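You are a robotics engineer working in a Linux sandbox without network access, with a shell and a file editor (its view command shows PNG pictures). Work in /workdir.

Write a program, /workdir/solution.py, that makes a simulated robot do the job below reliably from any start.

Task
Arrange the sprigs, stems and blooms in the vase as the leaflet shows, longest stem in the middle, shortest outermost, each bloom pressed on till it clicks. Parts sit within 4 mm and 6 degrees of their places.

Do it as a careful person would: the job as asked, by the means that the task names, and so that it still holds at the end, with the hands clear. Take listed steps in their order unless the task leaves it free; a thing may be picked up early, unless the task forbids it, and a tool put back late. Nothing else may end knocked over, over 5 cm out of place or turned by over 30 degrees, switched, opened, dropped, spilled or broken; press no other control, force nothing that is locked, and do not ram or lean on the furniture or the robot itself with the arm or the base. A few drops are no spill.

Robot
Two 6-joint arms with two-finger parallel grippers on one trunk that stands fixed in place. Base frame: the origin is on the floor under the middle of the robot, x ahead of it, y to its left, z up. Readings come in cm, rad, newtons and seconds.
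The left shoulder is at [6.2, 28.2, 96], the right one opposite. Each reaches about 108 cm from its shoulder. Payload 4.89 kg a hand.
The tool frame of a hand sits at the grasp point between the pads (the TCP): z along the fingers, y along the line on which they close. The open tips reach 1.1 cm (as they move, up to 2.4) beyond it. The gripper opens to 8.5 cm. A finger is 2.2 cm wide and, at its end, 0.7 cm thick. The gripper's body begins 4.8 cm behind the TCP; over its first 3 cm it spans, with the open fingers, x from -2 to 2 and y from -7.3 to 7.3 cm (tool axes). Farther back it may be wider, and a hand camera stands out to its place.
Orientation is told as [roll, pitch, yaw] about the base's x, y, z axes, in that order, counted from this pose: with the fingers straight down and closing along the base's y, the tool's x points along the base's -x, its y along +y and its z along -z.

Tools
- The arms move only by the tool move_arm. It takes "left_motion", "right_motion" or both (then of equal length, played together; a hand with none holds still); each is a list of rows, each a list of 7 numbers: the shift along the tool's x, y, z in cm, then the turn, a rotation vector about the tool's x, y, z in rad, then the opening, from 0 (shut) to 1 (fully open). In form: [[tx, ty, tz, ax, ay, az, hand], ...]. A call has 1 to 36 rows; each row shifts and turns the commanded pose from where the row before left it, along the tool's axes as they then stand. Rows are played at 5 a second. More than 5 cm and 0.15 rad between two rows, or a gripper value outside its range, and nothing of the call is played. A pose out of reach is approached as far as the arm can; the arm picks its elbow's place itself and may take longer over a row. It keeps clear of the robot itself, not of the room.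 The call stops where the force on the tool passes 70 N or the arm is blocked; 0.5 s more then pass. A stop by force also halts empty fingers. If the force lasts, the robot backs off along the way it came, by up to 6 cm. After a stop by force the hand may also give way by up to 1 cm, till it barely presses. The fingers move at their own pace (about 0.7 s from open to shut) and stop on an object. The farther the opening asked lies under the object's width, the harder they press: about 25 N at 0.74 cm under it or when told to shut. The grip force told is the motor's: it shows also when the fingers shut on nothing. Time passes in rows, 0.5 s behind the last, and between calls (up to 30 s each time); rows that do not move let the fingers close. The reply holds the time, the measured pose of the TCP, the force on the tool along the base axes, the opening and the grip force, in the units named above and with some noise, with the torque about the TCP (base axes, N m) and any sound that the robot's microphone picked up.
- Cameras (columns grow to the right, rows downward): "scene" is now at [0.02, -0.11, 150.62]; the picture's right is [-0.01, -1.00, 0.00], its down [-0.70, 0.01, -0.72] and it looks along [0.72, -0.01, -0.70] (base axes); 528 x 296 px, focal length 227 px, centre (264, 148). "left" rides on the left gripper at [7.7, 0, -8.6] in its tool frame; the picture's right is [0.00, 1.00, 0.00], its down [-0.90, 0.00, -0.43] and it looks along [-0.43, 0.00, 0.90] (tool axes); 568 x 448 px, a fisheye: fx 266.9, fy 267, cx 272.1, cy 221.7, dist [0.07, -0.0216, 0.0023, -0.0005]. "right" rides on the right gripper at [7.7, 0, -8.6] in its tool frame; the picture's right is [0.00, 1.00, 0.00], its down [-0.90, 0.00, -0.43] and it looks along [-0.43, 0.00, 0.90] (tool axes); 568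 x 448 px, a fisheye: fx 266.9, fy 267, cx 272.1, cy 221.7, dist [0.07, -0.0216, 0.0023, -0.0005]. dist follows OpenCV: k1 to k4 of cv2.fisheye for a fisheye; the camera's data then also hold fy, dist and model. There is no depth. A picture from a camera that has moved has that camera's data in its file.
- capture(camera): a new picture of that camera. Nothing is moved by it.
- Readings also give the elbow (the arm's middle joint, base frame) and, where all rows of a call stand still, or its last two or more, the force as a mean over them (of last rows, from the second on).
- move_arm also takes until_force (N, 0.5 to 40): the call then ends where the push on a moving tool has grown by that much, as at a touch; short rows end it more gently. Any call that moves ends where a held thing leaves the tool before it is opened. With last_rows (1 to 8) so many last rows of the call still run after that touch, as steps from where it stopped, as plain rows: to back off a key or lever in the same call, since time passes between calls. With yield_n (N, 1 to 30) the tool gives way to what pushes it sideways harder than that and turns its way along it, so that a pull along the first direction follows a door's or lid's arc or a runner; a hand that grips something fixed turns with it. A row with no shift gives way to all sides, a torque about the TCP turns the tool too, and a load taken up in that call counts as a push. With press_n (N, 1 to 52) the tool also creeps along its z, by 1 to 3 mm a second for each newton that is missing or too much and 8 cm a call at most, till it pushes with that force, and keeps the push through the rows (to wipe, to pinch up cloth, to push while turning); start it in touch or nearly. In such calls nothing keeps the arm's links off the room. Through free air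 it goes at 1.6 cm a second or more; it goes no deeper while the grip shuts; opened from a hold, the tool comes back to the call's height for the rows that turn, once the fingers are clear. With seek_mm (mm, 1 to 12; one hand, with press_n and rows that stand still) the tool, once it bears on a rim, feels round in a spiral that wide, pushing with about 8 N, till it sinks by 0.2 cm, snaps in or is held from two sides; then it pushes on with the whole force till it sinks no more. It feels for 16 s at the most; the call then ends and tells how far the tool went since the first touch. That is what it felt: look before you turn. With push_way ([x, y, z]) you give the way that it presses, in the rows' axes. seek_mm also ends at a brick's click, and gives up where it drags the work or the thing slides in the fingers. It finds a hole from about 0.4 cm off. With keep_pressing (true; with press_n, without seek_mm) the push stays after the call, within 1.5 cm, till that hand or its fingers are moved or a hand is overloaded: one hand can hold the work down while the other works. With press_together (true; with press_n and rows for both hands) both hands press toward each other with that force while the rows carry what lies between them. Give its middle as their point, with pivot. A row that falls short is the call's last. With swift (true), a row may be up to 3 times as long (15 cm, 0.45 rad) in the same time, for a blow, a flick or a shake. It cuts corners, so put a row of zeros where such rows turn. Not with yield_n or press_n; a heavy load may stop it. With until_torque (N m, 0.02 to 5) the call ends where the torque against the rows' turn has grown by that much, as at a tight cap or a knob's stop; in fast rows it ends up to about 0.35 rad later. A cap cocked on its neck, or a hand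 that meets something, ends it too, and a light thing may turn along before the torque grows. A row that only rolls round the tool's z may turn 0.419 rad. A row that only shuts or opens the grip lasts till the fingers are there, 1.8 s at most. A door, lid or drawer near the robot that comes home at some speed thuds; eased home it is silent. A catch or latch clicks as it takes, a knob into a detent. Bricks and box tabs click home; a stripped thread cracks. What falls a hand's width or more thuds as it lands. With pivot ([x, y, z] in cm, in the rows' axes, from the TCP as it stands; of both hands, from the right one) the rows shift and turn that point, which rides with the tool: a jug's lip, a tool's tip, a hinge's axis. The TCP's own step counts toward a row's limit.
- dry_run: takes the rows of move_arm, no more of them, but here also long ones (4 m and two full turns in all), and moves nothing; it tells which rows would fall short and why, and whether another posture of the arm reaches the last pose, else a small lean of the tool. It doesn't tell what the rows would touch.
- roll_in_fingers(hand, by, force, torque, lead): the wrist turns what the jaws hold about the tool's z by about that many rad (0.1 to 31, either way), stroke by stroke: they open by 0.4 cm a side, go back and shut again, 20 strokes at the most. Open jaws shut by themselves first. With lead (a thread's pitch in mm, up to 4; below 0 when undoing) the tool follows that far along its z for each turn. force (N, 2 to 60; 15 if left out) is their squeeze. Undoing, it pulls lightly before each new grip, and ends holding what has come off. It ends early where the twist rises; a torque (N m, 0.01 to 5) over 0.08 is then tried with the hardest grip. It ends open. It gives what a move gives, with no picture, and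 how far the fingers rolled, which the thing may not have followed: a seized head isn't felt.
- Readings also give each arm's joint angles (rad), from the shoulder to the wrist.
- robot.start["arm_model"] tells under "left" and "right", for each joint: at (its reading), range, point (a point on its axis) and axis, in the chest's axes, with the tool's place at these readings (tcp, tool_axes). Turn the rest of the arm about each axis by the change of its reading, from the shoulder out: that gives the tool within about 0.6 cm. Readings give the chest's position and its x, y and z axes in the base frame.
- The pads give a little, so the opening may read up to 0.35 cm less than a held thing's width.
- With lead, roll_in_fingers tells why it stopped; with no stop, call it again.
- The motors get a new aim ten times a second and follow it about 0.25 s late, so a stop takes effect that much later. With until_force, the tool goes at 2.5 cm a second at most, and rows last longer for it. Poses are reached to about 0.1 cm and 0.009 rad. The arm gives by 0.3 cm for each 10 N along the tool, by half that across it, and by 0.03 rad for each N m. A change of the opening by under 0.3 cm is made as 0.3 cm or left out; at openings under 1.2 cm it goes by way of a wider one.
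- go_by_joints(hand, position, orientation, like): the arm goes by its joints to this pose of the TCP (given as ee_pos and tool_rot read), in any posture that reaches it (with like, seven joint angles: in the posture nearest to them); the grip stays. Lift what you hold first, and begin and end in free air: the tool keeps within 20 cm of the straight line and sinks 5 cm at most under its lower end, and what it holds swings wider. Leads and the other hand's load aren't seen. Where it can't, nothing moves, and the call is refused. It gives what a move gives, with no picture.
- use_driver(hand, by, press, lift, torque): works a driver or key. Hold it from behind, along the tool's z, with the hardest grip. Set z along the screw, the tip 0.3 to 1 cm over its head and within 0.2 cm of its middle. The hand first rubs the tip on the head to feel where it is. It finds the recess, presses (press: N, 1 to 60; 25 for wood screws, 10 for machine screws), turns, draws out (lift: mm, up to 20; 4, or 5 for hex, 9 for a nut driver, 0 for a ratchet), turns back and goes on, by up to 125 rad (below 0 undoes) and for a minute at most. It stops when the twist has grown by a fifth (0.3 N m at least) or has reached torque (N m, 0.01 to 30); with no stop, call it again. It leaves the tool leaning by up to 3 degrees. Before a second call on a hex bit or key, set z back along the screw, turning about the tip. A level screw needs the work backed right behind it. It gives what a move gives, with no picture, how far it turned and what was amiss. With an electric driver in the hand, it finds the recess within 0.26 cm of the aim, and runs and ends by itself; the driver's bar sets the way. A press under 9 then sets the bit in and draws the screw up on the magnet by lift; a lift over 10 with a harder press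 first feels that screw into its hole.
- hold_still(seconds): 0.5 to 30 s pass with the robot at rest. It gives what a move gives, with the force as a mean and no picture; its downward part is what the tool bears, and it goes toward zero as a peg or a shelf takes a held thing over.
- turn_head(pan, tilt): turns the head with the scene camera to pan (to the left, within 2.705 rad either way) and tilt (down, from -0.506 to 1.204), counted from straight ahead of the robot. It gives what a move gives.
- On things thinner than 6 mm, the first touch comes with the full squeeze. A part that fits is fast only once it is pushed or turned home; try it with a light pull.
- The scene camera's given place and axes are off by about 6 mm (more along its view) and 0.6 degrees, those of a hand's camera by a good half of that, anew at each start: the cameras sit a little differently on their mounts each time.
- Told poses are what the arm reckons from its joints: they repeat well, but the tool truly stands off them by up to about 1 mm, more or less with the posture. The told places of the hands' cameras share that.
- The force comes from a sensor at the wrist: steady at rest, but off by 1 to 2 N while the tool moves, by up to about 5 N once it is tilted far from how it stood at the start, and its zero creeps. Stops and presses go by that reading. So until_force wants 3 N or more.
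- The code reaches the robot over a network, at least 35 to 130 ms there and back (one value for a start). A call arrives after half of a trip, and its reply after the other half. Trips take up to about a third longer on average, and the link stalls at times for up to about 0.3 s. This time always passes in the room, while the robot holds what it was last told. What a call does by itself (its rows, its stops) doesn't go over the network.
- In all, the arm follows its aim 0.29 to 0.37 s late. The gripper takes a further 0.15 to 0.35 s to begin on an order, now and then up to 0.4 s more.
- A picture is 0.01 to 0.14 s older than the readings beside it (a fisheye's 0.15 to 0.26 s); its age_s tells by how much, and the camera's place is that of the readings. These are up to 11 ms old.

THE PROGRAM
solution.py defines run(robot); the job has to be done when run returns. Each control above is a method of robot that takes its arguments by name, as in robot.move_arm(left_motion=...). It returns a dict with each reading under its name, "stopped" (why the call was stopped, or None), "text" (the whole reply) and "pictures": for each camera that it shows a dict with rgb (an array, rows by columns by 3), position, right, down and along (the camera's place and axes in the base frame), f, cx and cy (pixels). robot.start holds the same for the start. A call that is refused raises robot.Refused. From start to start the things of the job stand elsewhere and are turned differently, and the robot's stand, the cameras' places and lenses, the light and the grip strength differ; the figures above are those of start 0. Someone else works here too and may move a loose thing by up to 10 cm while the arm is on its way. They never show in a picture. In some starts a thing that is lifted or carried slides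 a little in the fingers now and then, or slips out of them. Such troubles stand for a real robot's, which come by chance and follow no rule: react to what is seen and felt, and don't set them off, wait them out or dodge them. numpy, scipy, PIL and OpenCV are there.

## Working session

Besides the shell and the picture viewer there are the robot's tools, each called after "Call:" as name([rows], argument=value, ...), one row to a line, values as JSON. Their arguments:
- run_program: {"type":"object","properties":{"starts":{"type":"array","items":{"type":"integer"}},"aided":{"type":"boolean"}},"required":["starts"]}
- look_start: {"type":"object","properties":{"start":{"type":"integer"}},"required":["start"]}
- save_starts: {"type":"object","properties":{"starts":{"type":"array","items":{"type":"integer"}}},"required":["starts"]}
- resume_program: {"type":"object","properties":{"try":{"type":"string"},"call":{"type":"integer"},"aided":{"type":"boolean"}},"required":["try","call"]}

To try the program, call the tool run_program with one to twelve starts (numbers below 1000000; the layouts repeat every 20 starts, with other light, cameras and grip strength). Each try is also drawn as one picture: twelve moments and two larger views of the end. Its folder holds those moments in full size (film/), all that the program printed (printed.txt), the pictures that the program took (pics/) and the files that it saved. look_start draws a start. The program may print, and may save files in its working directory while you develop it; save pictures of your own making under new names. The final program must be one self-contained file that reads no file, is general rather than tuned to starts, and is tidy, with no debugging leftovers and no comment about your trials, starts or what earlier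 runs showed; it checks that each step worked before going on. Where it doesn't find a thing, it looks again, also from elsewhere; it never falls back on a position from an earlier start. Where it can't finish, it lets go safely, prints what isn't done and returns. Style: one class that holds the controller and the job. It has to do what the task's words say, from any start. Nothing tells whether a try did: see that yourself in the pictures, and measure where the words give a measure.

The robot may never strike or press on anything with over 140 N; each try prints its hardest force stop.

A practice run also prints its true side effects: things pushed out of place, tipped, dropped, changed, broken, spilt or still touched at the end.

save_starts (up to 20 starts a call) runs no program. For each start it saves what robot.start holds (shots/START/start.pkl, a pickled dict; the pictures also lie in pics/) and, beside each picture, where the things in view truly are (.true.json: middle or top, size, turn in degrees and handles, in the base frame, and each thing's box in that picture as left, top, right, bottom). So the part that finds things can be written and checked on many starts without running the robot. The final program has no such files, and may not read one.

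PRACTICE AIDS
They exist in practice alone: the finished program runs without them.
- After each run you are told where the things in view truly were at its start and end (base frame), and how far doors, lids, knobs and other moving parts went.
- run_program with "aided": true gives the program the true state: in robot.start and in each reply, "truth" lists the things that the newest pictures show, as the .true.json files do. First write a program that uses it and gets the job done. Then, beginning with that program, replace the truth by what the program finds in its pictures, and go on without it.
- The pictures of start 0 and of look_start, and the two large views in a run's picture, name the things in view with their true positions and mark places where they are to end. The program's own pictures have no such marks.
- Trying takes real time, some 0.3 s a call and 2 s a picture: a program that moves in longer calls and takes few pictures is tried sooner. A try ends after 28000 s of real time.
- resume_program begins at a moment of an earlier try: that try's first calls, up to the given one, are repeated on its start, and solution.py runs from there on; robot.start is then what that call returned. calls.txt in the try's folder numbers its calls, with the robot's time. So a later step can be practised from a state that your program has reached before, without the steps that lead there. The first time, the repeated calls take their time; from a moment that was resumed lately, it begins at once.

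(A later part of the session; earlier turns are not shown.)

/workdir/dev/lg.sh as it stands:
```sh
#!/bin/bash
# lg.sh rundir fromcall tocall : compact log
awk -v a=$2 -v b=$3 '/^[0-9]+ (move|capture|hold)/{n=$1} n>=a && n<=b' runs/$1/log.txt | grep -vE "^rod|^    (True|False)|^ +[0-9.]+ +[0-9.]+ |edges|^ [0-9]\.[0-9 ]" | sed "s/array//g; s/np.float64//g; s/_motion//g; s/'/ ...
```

```bash
cd /workdir && cat src/80_job.py src/99_run.py
```

```text
    # ---------------------------------------------------------------- picking and handing over

    def fingers_on(self, hand, part):
        """Whether a hand's shut fingers stand as far apart as a part is wide."""
        return (3.9 if part.kind == "bloom" else 0.17) < self.gap(hand) < self.width(part) + 0.45 + part.by_leaves

    def holds(self, hand):
        """Whether a hand still has its part. One that has slipped out is noted as lost."""
        part = self.held[hand]
        if part and not self.fingers_on(hand, part):
            log('   LOST', part.name, self.gap(hand))
            self.release(hand)
        return self.held[hand] is not None

    def frame_held(self, hand):
        return self.tool(hand) @ self.held[hand].in_hand

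    def close_on(self, hand, part, tool):
        """Moves the open hand to a pose, or down to what lies just under it, and shuts it. Tells if it has the part."""
        self.slide(hand, tool, 1.0, until_force=7)
        if np.linalg.norm((self.tool(hand) - tool)[:3, 3]) < 0.6:
            if self.from_fixtures(self.arm_balls(hand, self.joints(hand), load=False))[0] < 0.25:
                self.slide(hand, shifted(self.tool(hand), -0.5 * UP), 0.06, until_force=TOUCH_FORCE)
            self.set_gap(hand, 0)
            if self.fingers_on(hand, part):
                return True
            self.set_gap(hand, self.width(part) + JAW_PLAY)
        self.withdraw(hand)
        return False

    def take_hold(self, hand, part, frame):
        """Takes note of a part that the fingers have shut on and so brought into their middle."""
        in_hand, flat = np.linalg.inv(self.tool(hand)) @ frame, np.array([1.0, 0.0, 1.0])
        if part.kind == "bloom":
            part.in_hand = shifted(in_hand, -carry(in_hand, CUP_MIDDLE * UP)[1] * LEFT)
        else:
            part.in_hand = line_frame(in_hand[:3, 3] * flat, unit(in_hand[:3, 2] * flat))
        self.held[hand] = part

    def withdraw(self, hand):
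        self.slide(hand, self.backed(self.tool(hand), APPROACH), 1.2)

    def release(self, hand):
        """Opens a hand, well clear of the leaves if there is room. Its part's place is unknown afterwards."""
        part, gap = self.held[hand], self.width(self.held[hand]) + JAW_PLAY / 2
        for wider in (1.9, 2.6, 3.3, 4.0) * (part.kind == "sprig"):
            stages = [(self.backed(self.tool(hand)[None], back), wider, 0.3, 0) for back in (0, 2.5, APPROACH)]
            if np.isfinite(self.stage_costs(hand, part, stages)[0]):
                gap = max(gap, wider)
        self.set_gap(hand, gap)
        part.last_seen = carry(self.frame_held(hand), part.length / 2 * UP)
        self.held[hand] = part.in_hand = None

    def pick(self, part):
        """Picks up a part, or a like one that lies better. Gives the hand that has it, or None."""
        alike = [other for other in self.loose() if other.name == part.name and other.frame is not None]
        alike.sort(key=lambda other: -carry(other.frame, other.length * UP)[2])
        for other in alike:
            part.frame, other.frame = other.frame, part.frame
            cost, hand, tool = self.plan_pick(part)
            log('PLAN', part.name, part.frame[:3, 3], part.frame[:3, 2], cost, hand, tool[:3, 3], tool[:3, 2])
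            if np.isfinite(cost):
                break
            part.frame, other.frame = other.frame, part.frame
        else:
            return None
        self.set_gap(hand, self.width(part) + JAW_PLAY)
        if not self.bring(hand, self.inverse(hand, self.backed(tool, APPROACH))[0]) or self.forget_moved([self.take(hand)], [part]):
            return None
        frame = part.frame
        self.forget(part)
        if not self.close_on(hand, part, tool):
            return None
        self.take_hold(hand, part, frame)
        self.slide(hand, shifted(self.tool(hand), LIFT * UP), 1.2)
        return hand

    def sight_points(self, part, frame):
        """The points of a held part that a camera has to see to measure it."""
        top = {"sprig": STALK, "stem": 6.0, "bloom": 1.0}[part.kind]
        return carry(frame, np.outer(np.linspace(0, top, 5), UP))

    def hand_over(self, giver):
        """Passes a part to the other hand, in a grip with which that hand can put it."""
        part, taker = self.held[giver], OTHER[giver]
        relative, costs = self.takings(part, part.in_hand, part.grips, part.put_costs[taker])
        place = self.meeting_place(giver, part, relative, costs) if len(costs) else None
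        if place is None or not self.bring(giver, place):
            return False
        frame = self.frame_held(giver)
        points = carry(frame, np.outer(np.linspace(0, STALK if part.kind == "sprig" else part.length, 8), UP))
        views = self.look(taker, points, 2, (-10, 15, 40, 65), (15, 21), axis=frame[:3, 2])
        frame = self.measure_held(views, giver)
        log('   hand-over', self.frame_held(giver)[:3, 2:].T.ravel(), None if frame is None else frame[:3, 2:].T.ravel())
        if frame is not None:
            part.in_hand = np.linalg.inv(self.tool(giver)) @ frame
            relative, costs = self.takings(part, part.in_hand, part.grips, part.put_costs[taker])
        if not self.holds(giver) or not len(costs):
            return False
        opened, tools = self.width(part) + JAW_PLAY, self.tool(giver) @ relative
        costs = costs + self.stage_costs(taker, part, [(self.backed(tools, back), opened, 1, 2) for back in (0, APPROACH)])
        live = np.isfinite(costs)
        arms = self.arm_balls(taker, self.inverse(taker, tools[live])), self.arm_balls(giver, self.joints(giver))
        costs[live] += np.where(np.minimum(self.between(arms[0][:, :14], arms[1]), self.between(arms[0], arms[1][:, :14])) > MARGIN, 0, np.inf)
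        tool = tools[costs.argmin()]
        self.set_gap(taker, opened)
        if not np.isfinite(costs.min()) or not self.travel({taker: self.inverse(taker, self.backed(tool, APPROACH))[0]}):
            return False
        if not self.close_on(taker, part, tool):
            tried = np.linalg.inv(tool) @ self.frame_held(giver)
            part.put_costs[taker] += 3 * (np.linalg.norm((part.grips - tried)[:, :3, 3], axis=1) < 1)
            return False
        self.take_hold(taker, part, self.frame_held(giver))
        self.held[giver] = None
        self.set_gap(giver, opened)
        self.withdraw(giver)
        self.set_gap(giver, IDLE_GAP)
        return True

    def lay_down(self, hand):
        """Lays a held part on a free spot of the table from which it can be picked up again."""
        part, options = self.held[hand], []
        for _ in range(400):
            heading = turn(self.random.uniform(0, 2 * np.pi) * UP) @ AHEAD
            axis = unit(heading + {"sprig": 0.2, "stem": 0.0, "bloom": self.random.choice([0.8, 99])}[part.kind] * UP)
            frame = line_frame(np.r_[self.random.uniform([62, -35], [100, 45]), self.table + 0.7], axis)
            shadow = self.part_balls(part, frame) * [1, 1, 0, 1] + [0, 0, self.table + BOARD_TOP, 0]
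            room = min(self.between(shadow[None], self.standing_balls())[0], self.over_table(shadow).min(),
                       *(self.from_box(shadow, *box).min() for box in self.boxes()))
            if room > 1.5:
                tools = self.around(frame, part.in_hand[None])[0]
                costs = self.stage_costs(hand, part, [(shifted(tools, rise * UP), self.width(part) + JAW_PLAY, 0.1, 0.4)
                                                      for rise in (0, LIFT)])
                if np.isfinite(costs.min()):
                    options.append([costs.min() - 0.5 * min(room, 5) + 0.05 * shadow[:, 0].max(), tools[costs.argmin()], frame])
        options = sorted(options, key=lambda option: option[0])[:6]
        for option in options:
            laid = changed(part, frame=shifted(option[2], -0.3 * UP), by_leaves=False)
            option[0] += min(self.plan_pick(laid)[0], 9)
        log('LAY', [(round(o[0], 1), o[2][:2, 3]) for o in options])
        for _, tool, _ in sorted(options, key=lambda option: option[0]):
            if self.holds(hand) and self.bring(hand, self.inverse(hand, shifted(tool, LIFT * UP))[0]):
                self.slide(hand, shifted(tool, -UP), 0.5, until_force=4)
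                break
        if self.held[hand]:
            self.release(hand)
            self.withdraw(hand)

    def move_aside(self, sprig):
        """Takes a sprig by its leaves and lays it where the fingers can get at its stalk."""
        sprig.by_leaves = True
        hand = self.pick(sprig)
        if hand:
            self.lay_down(hand)
        sprig.by_leaves = False

    # ---------------------------------------------------------------- putting

    def hover(self, hand, mouth, avoided=()):
        """Brings a held part over a mouth, with the tool turned away from the avoided poses if it can."""
        part = self.held[hand]
        tools, costs = (array[0] for array in self.put_costs(hand, part, part.in_hand[None], mouth, 48))
        joints = self.inverse(hand, shifted(tools, HOVER * UP))
        costs += 0.1 * np.nan_to_num(np.abs(joints - self.joints(hand)).max(1))
        for tool in avoided:
            costs += 3 * (Rotation.from_matrix(tools[:, :3, :3] @ tool[:3, :3].T).magnitude() < 0.7)
        log('HOVER', hand, costs.min())
        return bool(np.isfinite(costs.min())) and self.bring(hand, joints[costs.argmin()])

    def measure_foot(self, views, hand):
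        """Finds exactly how the foot of a held part lies in the hand. Tells whether the views show it."""
        part, expected = self.held[hand], self.frame_held(hand)
        if part.kind == "bloom":
            frame = self.measure_bloom(views, part.name, expected, neck_needed=True)
        else:
            frame = self.align_rod(views, expected, (0.3, 6.0), [(0.0, 1)], 0.0, hand)
        log('AIM', len(views), 'expected', expected[:3, 2:].T.ravel(), 'seen', None if frame is None else frame[:3, 2:].T.ravel())
        if frame is not None:
            part.in_hand = np.linalg.inv(self.tool(hand)) @ frame
        return frame is not None

    def measure_stem(self, views, stem, bare):
        """Finds how a placed stem stands, following it up from its hole. Tells whether the views show it."""
        top, place = stem.length - PIN, self.place_of(stem)
        views = self.screened(views, [part for part in self.parts if part.hole != stem.hole and part.kind != "sprig"])
        frame = self.align_rod(views, place, (HOLE_DEPTH + 0.3, top - 0.3), [], reaches=[(0.45, 0.3 + LEAN * top)])
        if frame is not None:
            frame = self.align_rod(views, frame, (top - 5.6, top - 0.3), [(top, -1)] * bare, top if bare else None, reaches=[0.5])
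        log('   stem', None if frame is None else (frame[:3, 2], carry(frame, stem.length * UP) - carry(self.place_of(stem), stem.length * UP), carry(frame, 4 * UP) - carry(place, 4 * UP)))
        if frame is None or angle(frame[:3, 2], UP) > 1.6 * LEAN or np.linalg.norm(carry(frame - place, HOLE_DEPTH * UP)[:2]) > 0.6:
            return False
        stem.frame = frame
        return True

    def aim(self, hand, foot=True, place=True):
        """Measures the foot of a held part, its place, or both in the same views. Tells whether that worked."""
        part, views = self.held[hand], []
        stem = self.stem_of(part) if part.kind == "bloom" else None
        marks = np.outer([-3, -2, -1], UP) if stem else 0.6 * np.array([AHEAD, -AHEAD, LEFT, -LEFT])
        points = np.vstack([carry(self.mouth_of(part), marks)] * place + [self.sight_points(part, self.frame_held(hand))] * foot)
        for _ in range(2):
            views += self.look(OTHER[hand], points, 2, (-8, 5, 18) if stem else (20, 32, 45), (12, 16, 21),
                               axis=UP, without=[stem], apart=1.1, beside=views)
            if not self.holds(hand) or len(views) < 2:
                break
            if (not foot or self.measure_foot(views, hand)) and (
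                    not place or (self.measure_stem(views, stem, True) if stem else self.refine_vase(views, part.hole))):
                return True
        return False

    def aim_apart(self, hand, avoided):
        """Measures a held part in the open, then its place, and brings it back there. Tells whether that worked."""
        log('APART')
        x, y, _ = self.vase[:3, 3]
        aside = pose(position=[min(x, 76), y + (12 if hand == "left" else -12), self.table + 27])
        if not (self.holds(hand) and self.hover(hand, aside) and self.aim(hand, place=False)):
            return False
        if not self.aim(hand, foot=False):
            self.follow_vase()
            return False
        return self.hover(hand, self.mouth_of(self.held[hand]), avoided)

    def lined_up(self, hand, frame):
        """The tool's pose that gives the held part a frame's foot and axis with the least turn."""
        now = self.frame_held(hand)
        return pose(swing(now[:3, 2], frame[:3, 2]) @ now[:3, :3], frame[:3, 3]) @ np.linalg.inv(self.held[hand].in_hand)

    def enter(self, hand):
        """Lowers a part into its hole or onto its pin, feeling round if it meets the rim. Tells whether it is in."""
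        part = self.held[hand]
        if part.kind == "bloom":
            stem = self.stem_of(part)
            mouth, spacing, step, deepest, force = stem.frame @ pose(position=stem.length * UP), 0.13, 0.08, 1.15, TOUCH_FORCE
        else:
            mouth, spacing, step, deepest, force = self.mouth_of(part), 0.2, 0.15, 0.9, ROD_FORCE
        tool, axis = self.lined_up(hand, mouth), mouth[:3, 2]
        if angle(self.frame_held(hand)[:3, 2], axis) > 0.25 or not np.isfinite(
                self.put_costs(hand, part, part.in_hand[None], tool @ part.in_hand, 1)[1].min()):
            return False
        self.park(OTHER[hand])
        if not self.holds(hand) or not self.slide(hand, shifted(tool, HOVER * axis), 0.7):
            return False
        offsets = np.vstack([np.zeros(3), turn(np.outer([0, 3, 1, 4, 2, 5], np.pi / 3 * UP))[:, :, 0]]) * spacing
        for offset in offsets:
            if not self.settle(hand, shifted(tool, offset + 0.35 * axis), part.in_hand[:3, 3]):
                break
            free = self.slide(hand, shifted(self.tool(hand), -(self.height_over(hand, mouth) + deepest) * axis), step, until_force=force)
            depth = -self.height_over(hand, mouth)
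            log('   ENTER', offset, free, round(depth, 2))
            if not self.holds(hand):
                return False
            if part.kind == "bloom" and not free and depth > 0.33:
                return True
            if part.kind != "bloom" and depth > 0.5:
                self.slide(hand, shifted(self.tool(hand), (depth - STROKES[part.kind]) * axis), 0.3, until_force=force)
                if self.height_over(hand, mouth) < -1.6:
                    return True
            self.slide(hand, shifted(self.tool(hand), (0.35 - self.height_over(hand, mouth)) * axis), 0.4)
            if depth > 0.5:
                break
        self.slide(hand, shifted(self.tool(hand), HOVER * axis), 0.7)
        return False

    def height_over(self, hand, mouth):
        return (self.frame_held(hand) - mouth)[:3, 3] @ mouth[:3, 2]

    def press(self, hand):
        """Sets the stem upright under the held bloom and presses the bloom on."""
        stem = self.stem_of(self.held[hand]).frame
        upright = pose(swing(stem[:3, 2], UP) @ stem[:3, :3], stem[:3, 3])
        self.slide(hand, upright @ np.linalg.inv(stem) @ self.tool(hand), 0.2, rest=1)
        self.slide(hand, shifted(self.tool(hand), -1.6 * UP), 0.1, until_force=PRESS_FORCE)

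    def push_home(self, bloom):
        """Pushes a bloom that sits on its pin home with the tips of the shut fingers, and listens for its click."""
        for views in self.look_round(carry(bloom.frame, CUP_MIDDLE * UP)[None], (30, 50), (16, 21), [bloom]):
            frame = self.measure_bloom(views, bloom.name, bloom.frame)
            if frame is not None:
                break
        else:
            return
        slants = np.radians([-50, -35, -20, 0, 20, 35, 50])
        axes = turn(np.outer(slants, LEFT)) * [-1, 1, -1]
        corners = self.tip_reach(0) * UP + 0.9 * np.outer(np.sign(slants), AHEAD)
        grips = pose(axes, corners - (bloom.length - CUP_MIDDLE) * axes[:, :, 2])
        tools = self.around(pose(position=carry(frame, CUP_MIDDLE * UP)), grips)
        cost, hand, best = self.best_hand(bloom, [(shifted(tools, rise * UP), 0.0, 0.1, 1.0) for rise in (-1, 3)],
                                          np.abs(slants)[:, None])
        log('PUSH', hand, cost, slants[best[0]], frame[:3, 2:].T.ravel())
        self.set_gap(hand, 0)
        self.clicked = False
        if np.isfinite(cost) and self.bring(hand, self.inverse(hand, shifted(tools[best], 3 * UP))[0]):
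            self.slide(hand, shifted(tools[best], 0.6 * UP), 0.5, until_force=5)
            self.slide(hand, shifted(self.tool(hand), -3.4 * UP), 0.1, until_force=PUSH_FORCE)
            self.slide(hand, shifted(self.tool(hand), 4 * UP), 0.6)
        bloom.clicked = self.clicked
        self.set_gap(hand, IDLE_GAP)

    def finish(self, hand):
        """Presses a bloom home, lets go of the part, and checks that it stays in its place."""
        part, self.clicked = self.held[hand], False
        if part.kind == "bloom":
            self.press(hand)
        self.release(hand)
        self.withdraw(hand)
        part.placed, part.clicked, part.frame = True, self.clicked, self.place_of(part)
        share = self.agreement([self.take(hand)], part, part.frame, LEAN)
        self.set_gap(hand, IDLE_GAP)
        log('   FINISH', part.name, self.clicked, share)
        if not share > 0.8:
            self.inspect([part])
        if part.placed and part.kind == "bloom":
            self.perfect(part)

    def deliver(self, hand):
        """Brings a held part to its place, by way of the other hand if need be."""
        avoided, failed_hand_overs = [], 0
        for _ in range(9):
            if not self.holds(hand) or failed_hand_overs == 4:
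                break
            if not self.hover(hand, self.mouth_of(self.held[hand]), avoided):
                if self.holds(hand) and self.hand_over(hand):
                    hand, avoided = OTHER[hand], []
                else:
                    failed_hand_overs += 1
                continue
            hovering = self.tool(hand)
            if not (self.aim(hand) or self.aim_apart(hand, avoided)):
                avoided.append(hovering)
            elif self.enter(hand):
                return self.finish(hand)
        if self.holds(hand):
            self.lay_down(hand)

    # ---------------------------------------------------------------- standing flowers upright

    def lean_of(self, bloom):
        """The level offset of a placed bloom from its place, or None if the cameras can't tell."""
        stem = self.stem_of(bloom)
        for second_look in (False, True):
            points = carry(self.place_of(stem), np.outer(stem.length - np.arange(2, 6.5), UP))
            for views in self.look_round(points, (0, 12, 25), (14, 19), [stem, bloom]):
                if self.measure_stem(views, stem, False):
                    return carry(stem.frame - self.place_of(stem), (stem.length - SOCKET + bloom.length / 2) * UP) * [1, 1, 0]
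            if not second_look:
                self.follow_vase()
        return None

    def plan_nudge(self, bloom, lean):
        """The hand, and its tool's last pose and way, that best push a leaning bloom back between two finger tips.

        The push ends over the stem's foot, less what earlier pushes of this kind were off.
        """
        slants = np.radians([-60, -40, -20, -3, 3, 20, 40, 60])
        axes, sides = turn(np.outer(slants, LEFT)) * [-1, 1, -1], np.sign(slants)[:, None]
        corners = self.tip_reach(NUDGE_GAP) * UP - np.outer(np.where(np.abs(slants) < 0.1, 1.0, 0.88), AHEAD) * sides
        ways = sides * axes[:, :, 0]
        grips = pose(axes, corners + np.sqrt(CUP_RADIUS ** 2 - NUDGE_GAP ** 2 / 4) * ways - 2.4 * axes[:, :, 2])
        lever = (self.stem_of(bloom).length - HOLE_DEPTH - SOCKET + bloom.length / 2) / HOLE_DEPTH
        foot = unit(lean) * max(HOLE_PLAY - (np.linalg.norm(lean) - HOLE_PLAY) / lever, -HOLE_PLAY)
        tools = self.around(shifted(self.place_of(bloom), foot), grips, 36)
        ways = (tools[..., :3, :3] @ ways[:, None, :, None])[..., 0]
        stages = [(shifted(tools, -back * ways), NUDGE_GAP, 0.3, 0.8) for back in (0, NUDGE_RUN)]
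        cost, hand, best = self.best_hand(bloom, stages, 3 * np.minimum(angle(ways, -unit(lean)), 0.6))
        off = sum(0.12 * side for used, way, side in bloom.misses[-6:] if used == hand and way @ ways[best] > 0.5)
        log('NUDGE', hand, cost, 'awry', angle(ways, -unit(lean))[best], ways[best], tools[best][:3, 2], foot, off)
        return (hand, shifted(tools[best], -np.clip(off, -0.3, 0.3)), ways[best]) if np.isfinite(cost) else None

    def tip(self, bloom, lean, toward):
        """Takes hold of a leaning bloom and leaves it leaning toward another side."""
        grips, awkward, _ = self.grips(bloom)
        foot, middle = self.place_of(self.stem_of(bloom))[:3, 3], carry(self.place_of(bloom), bloom.length / 2 * UP)
        tools = self.around(shifted(self.place_of(bloom), lean), grips)
        rotation = swing(unit(middle + lean - foot), unit(middle + 0.55 * toward - foot))
        tipping, opened = pose(rotation, foot - rotation @ foot), self.width(bloom) + JAW_PLAY
        stages = [(self.backed(poses, back), opened, 0.1, 0.7) for poses in (tools, tipping @ tools) for back in (0, APPROACH)]
        cost, hand, best = self.best_hand(bloom, stages, awkward[:, None])
        tool = tools[best]
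        log('TIP', hand, cost, tool[:3, 2])
        self.set_gap(hand, opened)
        if (np.isfinite(cost) and self.bring(hand, self.inverse(hand, self.backed(tool, APPROACH))[0])
                and self.close_on(hand, bloom, tool)):
            self.slide(hand, tipping @ self.tool(hand), 0.2, until_force=5)
            self.set_gap(hand, opened)
            self.withdraw(hand)
        self.set_gap(hand, IDLE_GAP)

    def nudge(self, hand, tool, way):
        """Moves two finger tips slowly along a way to a pose, and back."""
        self.set_gap(hand, NUDGE_GAP)
        start = shifted(tool, -NUDGE_RUN * way)
        if self.bring(hand, self.inverse(hand, start)[0]) and self.settle(hand, shifted(tool, -1.2 * way)):
            self.slide(hand, tool, 0.06, rest=6, until_force=5)
            self.slide(hand, shifted(start, -way), 0.3)
        self.set_gap(hand, IDLE_GAP)

    def stand_up(self, bloom):
        """Nudges a flower that leans in its hole till it stands upright on its foot. Tells whether it was touched."""
        pushes = []
        while True:
            lean = self.lean_of(bloom)
            log('LEAN', bloom.name, lean, tr(self, bloom.name), self.place_of(bloom)[:2, 3])
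            bloom.upright = lean is not None and np.linalg.norm(lean) < UPRIGHT + 0.04 * bloom.upright
            if bloom.upright or lean is None:
                break
            bloom.misses += [(*push, unit(lean)) for push in pushes[-1:]]
            if len(pushes) == 4 or not (plan := self.plan_nudge(bloom, lean)):
                break
            hand, tool, way = plan
            if angle(way, -unit(lean)) > 0.6:
                self.tip(bloom, lean, -way)
            self.nudge(hand, tool, way)
            pushes.append((hand, way))
        return bool(pushes)

    def perfect(self, bloom):
        """Sees to it that a placed bloom has clicked and stands upright. Tells whether it had to be touched."""
        touched = not bloom.clicked
        for _ in range(2):
            if not bloom.clicked:
                self.push_home(bloom)
        return self.stand_up(bloom) or touched

    # ---------------------------------------------------------------- the job

    def inspect(self, parts):
        """Looks at placed parts from several sides, and takes those that aren't there for lost."""
        for second_look in (False, True):
            points = np.array([carry(self.place_of(part), (part.length - 2.5) * UP) for part in parts])
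            *_, views = self.look_round(points, (20, 35, 50), (20, 27), self.parts)
            for part in parts: log('   INSPECT', part.name, self.agreement(views, part, self.place_of(part), LEAN))
            missing = [part for part in parts if self.agreement(views, part, self.place_of(part), LEAN) < 0.6]
            if not missing or second_look:
                break
            self.follow_vase()
        for part in missing:
            self.forget(part)

    def do_step(self, part):
        """Tries several times to bring a part to its place. Tells whether it is there."""
        for attempt in range(8):
            if part.placed or self.state["time"] > PATIENCE:
                break
            lost = [other for other in self.loose() if other.frame is None and other.last_seen is not None]
            if lost or part.frame is None:
                self.search([other.last_seen for other in lost[:2]])
                for other in lost:
                    other.last_seen = None
            hand = self.pick(part)
            if hand:
                self.deliver(hand)
            elif part.kind == "sprig" and (part.frame is not None or attempt % 3 == 2):
                self.move_aside(part)
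            if not part.placed and part.frame is not None:
                self.forget(part)
            for hand in HANDS:
                self.set_gap(hand, IDLE_GAP)
        return part.placed

    def arrange(self):
        """Does the leaflet's steps, then goes over the whole arrangement till nothing in it needs a touch."""
        for _ in range(4):
            finished = all(self.do_step(part) for part in self.parts)
            placed = [part for part in self.parts if part.placed]
            touched = [self.perfect(part) for part in placed if part.kind == "bloom" and self.stem_of(part).placed]
            if placed:
                self.inspect(placed)
            if not finished or (not any(touched) and all(part.placed for part in placed)):
                break

    def run(self):
        if self.explore():
            self.arrange()
        for hand in HANDS:
            self.park(hand)
        undone = []
        for part in self.parts:
            if not part.placed:
                undone.append(f"a {part.name} {part.kind} isn't in its place")
            elif part.kind == "bloom" and not (part.clicked and part.upright):
                undone.append(f"the {part.name} bloom " + ("may lean" if part.clicked else "didn't click"))
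        print("Not done: " + "; ".join(undone) if undone else "All parts are in their places.")
def run(robot):
    FlowerArranger(robot).run()
```

```bash
cd /workdir && dev/lg.sh 025_start46 226 300 200 | cut -c1-220 | head -120; grep -n "LEAN red" runs/025_start46/printed.txt
```

```text
226 capture right
 bloom -0.078 [3, 3] ((0.039), 26, ([ 0. , -0. , 0.01, 0.01, -0.01, 0.04]))
AIM 2 expected [-0. 0. 1. 89.1 6.09 89.26] seen [ 0.02 0.03 1. 89.06 6.07 89.36]
 stem (([-0., -0., 1.]), ([-0.07, -0.13, -0.01]), ([-0.06, -0.1 , -0.01]))
227 move t 572.3 {right: 22} | r [56.46, -33.67, 113.29] [-0.019, -0.202, 0.004] F[-0.5, 1.0, -0.1] gap 1.89 0.1 
228 move t 573.2 {left: 1} | l [88.67, 6.07, 93.08] [0.04, -0.269, -0.384] F[1.6, 0.8, 0.0] gap 4.84 37.5 
229 move t 574.6 {left: 3} | l [88.67, 5.95, 91.84] [0.04, -0.269, -0.384] F[1.1, 0.1, 0.8] gap 4.84 37.1 
 settle [0.01 0.05 0.03]
230 move t 575.9 {left: 3} | l [88.67, 5.95, 91.86] [0.04, -0.269, -0.384] F[1.3, 0.6, 0.5] gap 4.84 37.5 
 settle [0.01 0.05 0.01]
231 move t 577.3 {left: 3} | l [88.68, 6.04, 91.85] [0.04, -0.269, -0.384] F[1.4, 0.4, 0.0] gap 4.84 37.5 
 settle [-0. -0.04 0.02]
232 move t 580.8 {left: 19, until_force: 3.3} | l [88.69, 5.97, 90.98] [0.04, -0.269, -0.384] F[1.3, 0.4, 1.6] gap 4.84 37.0 STOP14
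 ENTER [0. 0. 0.] False 0.54
233 move t 581.9 {left: 2} | l [88.76, 6.09, 91.01] [0.04, -0.269, -0.384] F[1.0, 0.2, 1.0] gap 4.84 37.2 
234 move t 585.6 {left: 16, until_force: 19.0} | l [88.71, 6.06, 90.77] [0.03, -0.269, -0.382] F[0.6, -0.2, 3.6] gap 4.84 37.4 STOP15 heard: snap]
235 move t 587.4 {left: 1} | l [88.73, 6.15, 90.68] [0.038, -0.265, -0.384] F[1.3, 0.2, 0.2] gap 5.53 0.1 
236 move t 589.1 {left: 5} | l [87.34, 6.5, 96.02] [0.038, -0.265, -0.384] F[0.9, 0.4, -0.1] gap 5.53 0.0 
237 capture left
238 move t 590.7 {left: 1} | l [87.34, 6.48, 96.0] [0.038, -0.265, -0.384] F[1.3, 0.2, -0.3] gap 1.92 0.0 
 FINISH red True 1.0
239 move t 595.2 {left: 17} | l [87.36, 12.67, 88.89] [0.002, -0.969, -1.313] F[0.0, -0.7, 4.6] gap 1.92 0.1 
240 capture left
241 move t 599.8 {left: 17} | l [83.51, 7.77, 94.45] [0.003, -1.1, -0.267] F[2.0, -1.7, 3.9] gap 1.92 0.1 
242 capture left
 stem (([-0.03, -0.01, 1. ]), ([-0.34, -0.06, -0.01]), ([-0.12, 0.01, -0. ]))
LEAN red [-0.37 -0.07 -0. ] [(red bloom, [88.5, 6.1, 88.9], -111.0, 2)] [88.98 6.15]
NUDGE right 0.5584458338742517 awry 0.025913964331888983 [0.99 0.15 0. ] [ 0.34 0.05 -0.94] [-0.04 -0.01 -0. ] 0
243 move t 601.5 {right: 1} | r [56.52, -33.65, 113.31] [-0.019, -0.202, 0.005] F[-0.8, 0.2, 0.0] gap 3.41 0.0 
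244 move t 604.4 {left: 11} | l [56.56, 33.45, 113.66] [0.021, -0.201, -0.002] F[0.9, 0.0, -0.2] gap 1.92 0.0 
245 move t 608.0 {right: 14} | r [83.87, 5.41, 91.23] [-0.004, -0.353, 0.153] F[0.0, -0.5, -1.4] gap 3.41 0.1 
246 move t 609.1 {right: 2} | r [84.43, 5.38, 91.29] [0.007, -0.346, 0.15] F[-1.2, -0.3, -0.6] gap 3.41 0.1 
 settle [ 0.02 0.07 -0.02]
247 move t 610.5 {right: 3} | r [84.43, 5.43, 91.26] [0.007, -0.346, 0.15] F[-1.0, -0.3, -0.6] gap 3.41 0.0 
 settle [0.02 0.02 0.01]
248 move t 616.6 {right: 27, until_force: 5} | r [85.54, 5.56, 91.23] [-0.002, -0.344, 0.152] F[-0.8, -0.5, -0.7] gap 3.41 0.1 
249 move t 619.1 {right: 9} | r [82.85, 5.3, 91.26] [-0.003, -0.353, 0.154] F[0.1, -0.9, -1.1] gap 3.41 0.0 
250 move t 620.7 {right: 1} | r [82.86, 5.3, 91.3] [-0.003, -0.353, 0.154] F[-0.1, -0.8, -1.0] gap 1.89 0.1 
251 move t 625.3 {right: 17} | r [82.45, 14.64, 89.51] [-1.306, -0.504, 1.131] F[0.6, -1.5, -1.1] gap 1.89 0.1 
252 capture right
253 move t 630.1 {right: 18} | r [85.01, 2.2, 94.72] [0.007, -1.082, 0.773] F[0.0, -1.6, -1.6] gap 1.89 0.1 
254 capture right
 stem (([ 0. , -0.01, 1. ]), ([ 0.08, -0.03, 0. ]), ([0.07, 0.08, 0. ]))
LEAN red [ 0.08 -0.05 0. ] [(red bloom, [89.0, 6.1, 88.9], -111.0, 1)] [88.98 6.15]
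STEP medium 1 call 254 cpu 105
PLAN medium [74.4 45.91 76.44] [0.99 0.15 0. ] 2.517971239187621 left [80.38 46.84 78.01] [-0.49 -0.08 -0.87]
255 move t 637.0 {right: 13} | r [56.66, -33.65, 113.37] [-0.019, -0.201, 0.007] F[-0.2, 0.2, -0.1] gap 1.89 0.1 
256 move t 640.3 {left: 13} | l [82.94, 47.29, 82.63] [0.005, 0.52, 0.157] F[-0.3, 0.1, 0.1] gap 1.92 0.0 
257 capture left
258 move t 643.4 {left: 6, until_force: 7} | l [80.36, 46.86, 78.1] [-0.005, 0.523, 0.152] F[-0.6, 0.5, 0.5] gap 1.92 0.0 
259 move t 644.7 {left: 1} | l [80.37, 46.85, 78.1] [-0.005, 0.523, 0.152] F[-0.4, 1.0, 0.7] gap 0.56 35.0 
260 move t 646.5 {left: 5} | l [80.35, 46.84, 83.06] [-0.005, 0.523, 0.152] F[-0.7, 0.6, 0.0] gap 0.56 35.2 
HOVER left 0.8399062844023697
261 move t 651.9 {left: 22} | l [77.37, 6.0, 88.15] [-0.001, -1.042, -1.679] F[-1.0, -0.8, 4.9] gap 0.56 35.5 
262 move t 655.8 {right: 14} | r [82.51, -0.85, 94.71] [0.646, -0.777, 1.043] F[-0.7, 0.3, -1.9] gap 1.89 0.2 
263 capture right
264 move t 662.2 {right: 25} | r [65.6, 5.15, 90.55] [-1.152, -0.476, 1.847] F[0.4, -0.6, -2.4] gap 1.89 0.0 
265 capture right
AIM 2 expected [-0. -0.01 1. 77.18 4.42 82.06] seen [ 0. -0.02 1. 77.17 4.35 82.04]
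 vase [-0.06 0.02 -0.03 -0. ] 4 0.23070399124031837
266 move t 666.9 {right: 17} | r [56.37, -33.51, 113.48] [-0.017, -0.201, -0.005] F[-0.4, -0.1, -0.5] gap 1.89 0.0 
267 move t 667.8 {left: 1} | l [77.23, 6.2, 88.04] [0.004, -1.07, -1.686] F[-0.9, -1.3, 5.0] gap 0.56 35.5 
268 move t 669.1 {left: 3} | l [77.25, 6.13, 86.87] [0.002, -1.061, -1.684] F[-1.4, -0.4, 5.4] gap 0.56 35.6 
 settle [0.01 0.03 0.01]
269 move t 671.7 {left: 9, until_force: 6.0} | l [77.26, 6.12, 85.62] [0.002, -1.061, -1.684] F[-1.7, -0.9, 5.2] gap 0.56 35.6 
 ENTER [0. 0. 0.] True 0.91
270 move t 673.4 {left: 5, until_force: 6.0} | l [77.27, 6.13, 84.09] [0.002, -1.061, -1.684] F[-1.4, -0.8, 5.0] gap 0.56 35.9 
271 move t 675.4 {left: 1} | l [77.26, 6.12, 84.11] [0.0, -1.053, -1.683] F[-2.0, -1.1, 4.7] gap 1.2 0.1 
272 move t 677.1 {left: 5} | l [77.77, 10.85, 86.86] [0.0, -1.052, -1.681] F[-0.9, -1.6, 4.6] gap 1.2 0.1 
273 capture left
274 move t 678.7 {left: 1} | l [77.76, 10.85, 86.84] [0.002, -1.061, -1.683] F[-1.5, -1.2, 4.7] gap 1.89 0.0 
 FINISH medium False 1.0
STEP medium 3 call 274 cpu 110
PLAN medium [77.17 28.13 76.45] [ 0.99 0.15 -0. ] 3.2106045165117276 left [82.26 28.91 77.75] [-0. -0. -1.]
275 move t 686.4 {left: 18} | l [82.28, 28.97, 83.37] [0.005, 0.003, 0.15] F[0.0, 0.6, -0.6] gap 1.89 0.1 
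276 capture left
277 move t 689.6 {left: 6, until_force: 7} | l [82.28, 28.93, 77.72] [0.004, -0.003, 0.159] F[0.2, 0.7, 0.1] gap 1.89 0.0 
278 move t 690.9 {left: 1} | l [82.29, 28.93, 77.71] [0.004, -0.003, 0.159] F[0.3, 0.5, 0.0] gap 0.52 35.1 
279 move t 692.7 {left: 5} | l [82.22, 28.92, 82.7] [0.004, -0.003, 0.159] F[0.8, 0.4, -0.6] gap 0.52 34.8 
HOVER left inf
280 move t 698.5 {left: 23} | l [66.92, -14.96, 87.99] [0.238, -0.562, -0.74] F[1.6, -0.7, 1.5] gap 0.52 35.5 
281 move t 701.3 {right: 8} | r [68.62, -23.35, 95.62] [0.726, -0.096, 0.119] F[-0.6, 0.2, -1.5] gap 1.89 0.0 
282 capture right
283 move t 705.8 {right: 17} | r [74.3, -17.59, 96.69] [-0.466, 0.359, -1.225] F[-0.9, 1.0, -0.9] gap 1.89 0.1 
284 capture right
 hand-over [ 0.63 -0.57 0.53 64.35 -12.22 84.2 ] [ 0.62 -0.57 0.53 64.53 -12.2 84.11]
285 move t 709.9 {right: 14} | r [75.26, -23.86, 95.72] [0.716, 0.473, 0.103] F[-0.9, 0.8, -2.0] gap 1.89 0.2 
286 move t 712.8 {right: 6, until_force: 7} | r [73.0, -20.42, 91.99] [0.716, 0.468, 0.103] F[-0.7, 0.5, -1.8] gap 1.89 0.0 
287 move t 714.1 {right: 1} | r [73.0, -20.44, 92.0] [0.714, 0.468, 0.103] F[-0.7, -0.1, -2.0] gap 0.56 35.4 
288 move t 715.5 {left: 1} | l [66.92, -14.95, 88.0] [0.237, -0.562, -0.738] F[1.4, -0.1, 1.2] gap 1.89 0.0 
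289 move t 717.2 {left: 5} | l [63.99, -14.04, 92.52] [0.237, -0.562, -0.74] F[1.4, -0.4, 0.7] gap 1.89 0.2 
HOVER right 0.3046138813047239
290 move t 720.6 {left: 13} | l [56.45, 33.5, 113.59] [0.025, -0.201, -0.004] F[0.7, 0.4, -0.4] gap 1.89 0.2 
291 move t 724.6 {right: 15} | r [84.59, 5.38, 96.13] [0.0, -0.265, 0.147] F[0.1, 0.2, -0.6] gap 0.56 35.2 
292 move t 728.8 {left: 15} | l [85.22, 13.41, 89.67] [0.007, -0.833, -1.573] F[-1.4, -0.2, 3.5] gap 1.89 0.0 
293 capture left
294 move t 733.0 {left: 16} | l [77.6, 10.8, 87.91] [-1.023, -0.314, 0.735] F[1.1, -1.3, 3.8] gap 1.89 0.0 
295 capture left
AIM 2 expected [-0. -0. 1. 85.08 5.47 81.95] seen [ 0.01 0. 1. 85.03 5.34 81.85]
 vase [ 0.01 -0.03 0.03 0. ] 4 0.1796118803858917
296 move t 736.3 {left: 11} | l [56.69, 33.59, 113.6] [0.019, -0.197, -0.003] F[1.0, 0.3, -0.1] gap 1.89 0.0 
297 move t 737.2 {right: 1} | r [84.47, 5.47, 96.31] [-0.002, -0.272, 0.148] F[-0.3, 0.0, -0.8] gap 0.56 35.2 
298 move t 738.6 {right: 3} | r [84.4, 5.5, 95.13] [0.007, -0.274, 0.145] F[-0.7, -1.0, -0.9] gap 0.56 35.1 
 settle [-0. -0.05 0.03]
299 move t 739.9 {right: 3} | r [84.38, 5.51, 95.15] [0.007, -0.274, 0.145] F[-0.5, -0.1, -1.4] gap 0.56 35.8 
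 settle [ 0.02 -0.06 0.01]
300 move t 741.3 {right: 3} | r [84.37, 5.43, 95.18] [0.007, -0.274, 0.145] F[-0.4, -0.4, -0.7] gap 0.56 35.3 
 settle [ 0.03 0.02 -0.02]
```

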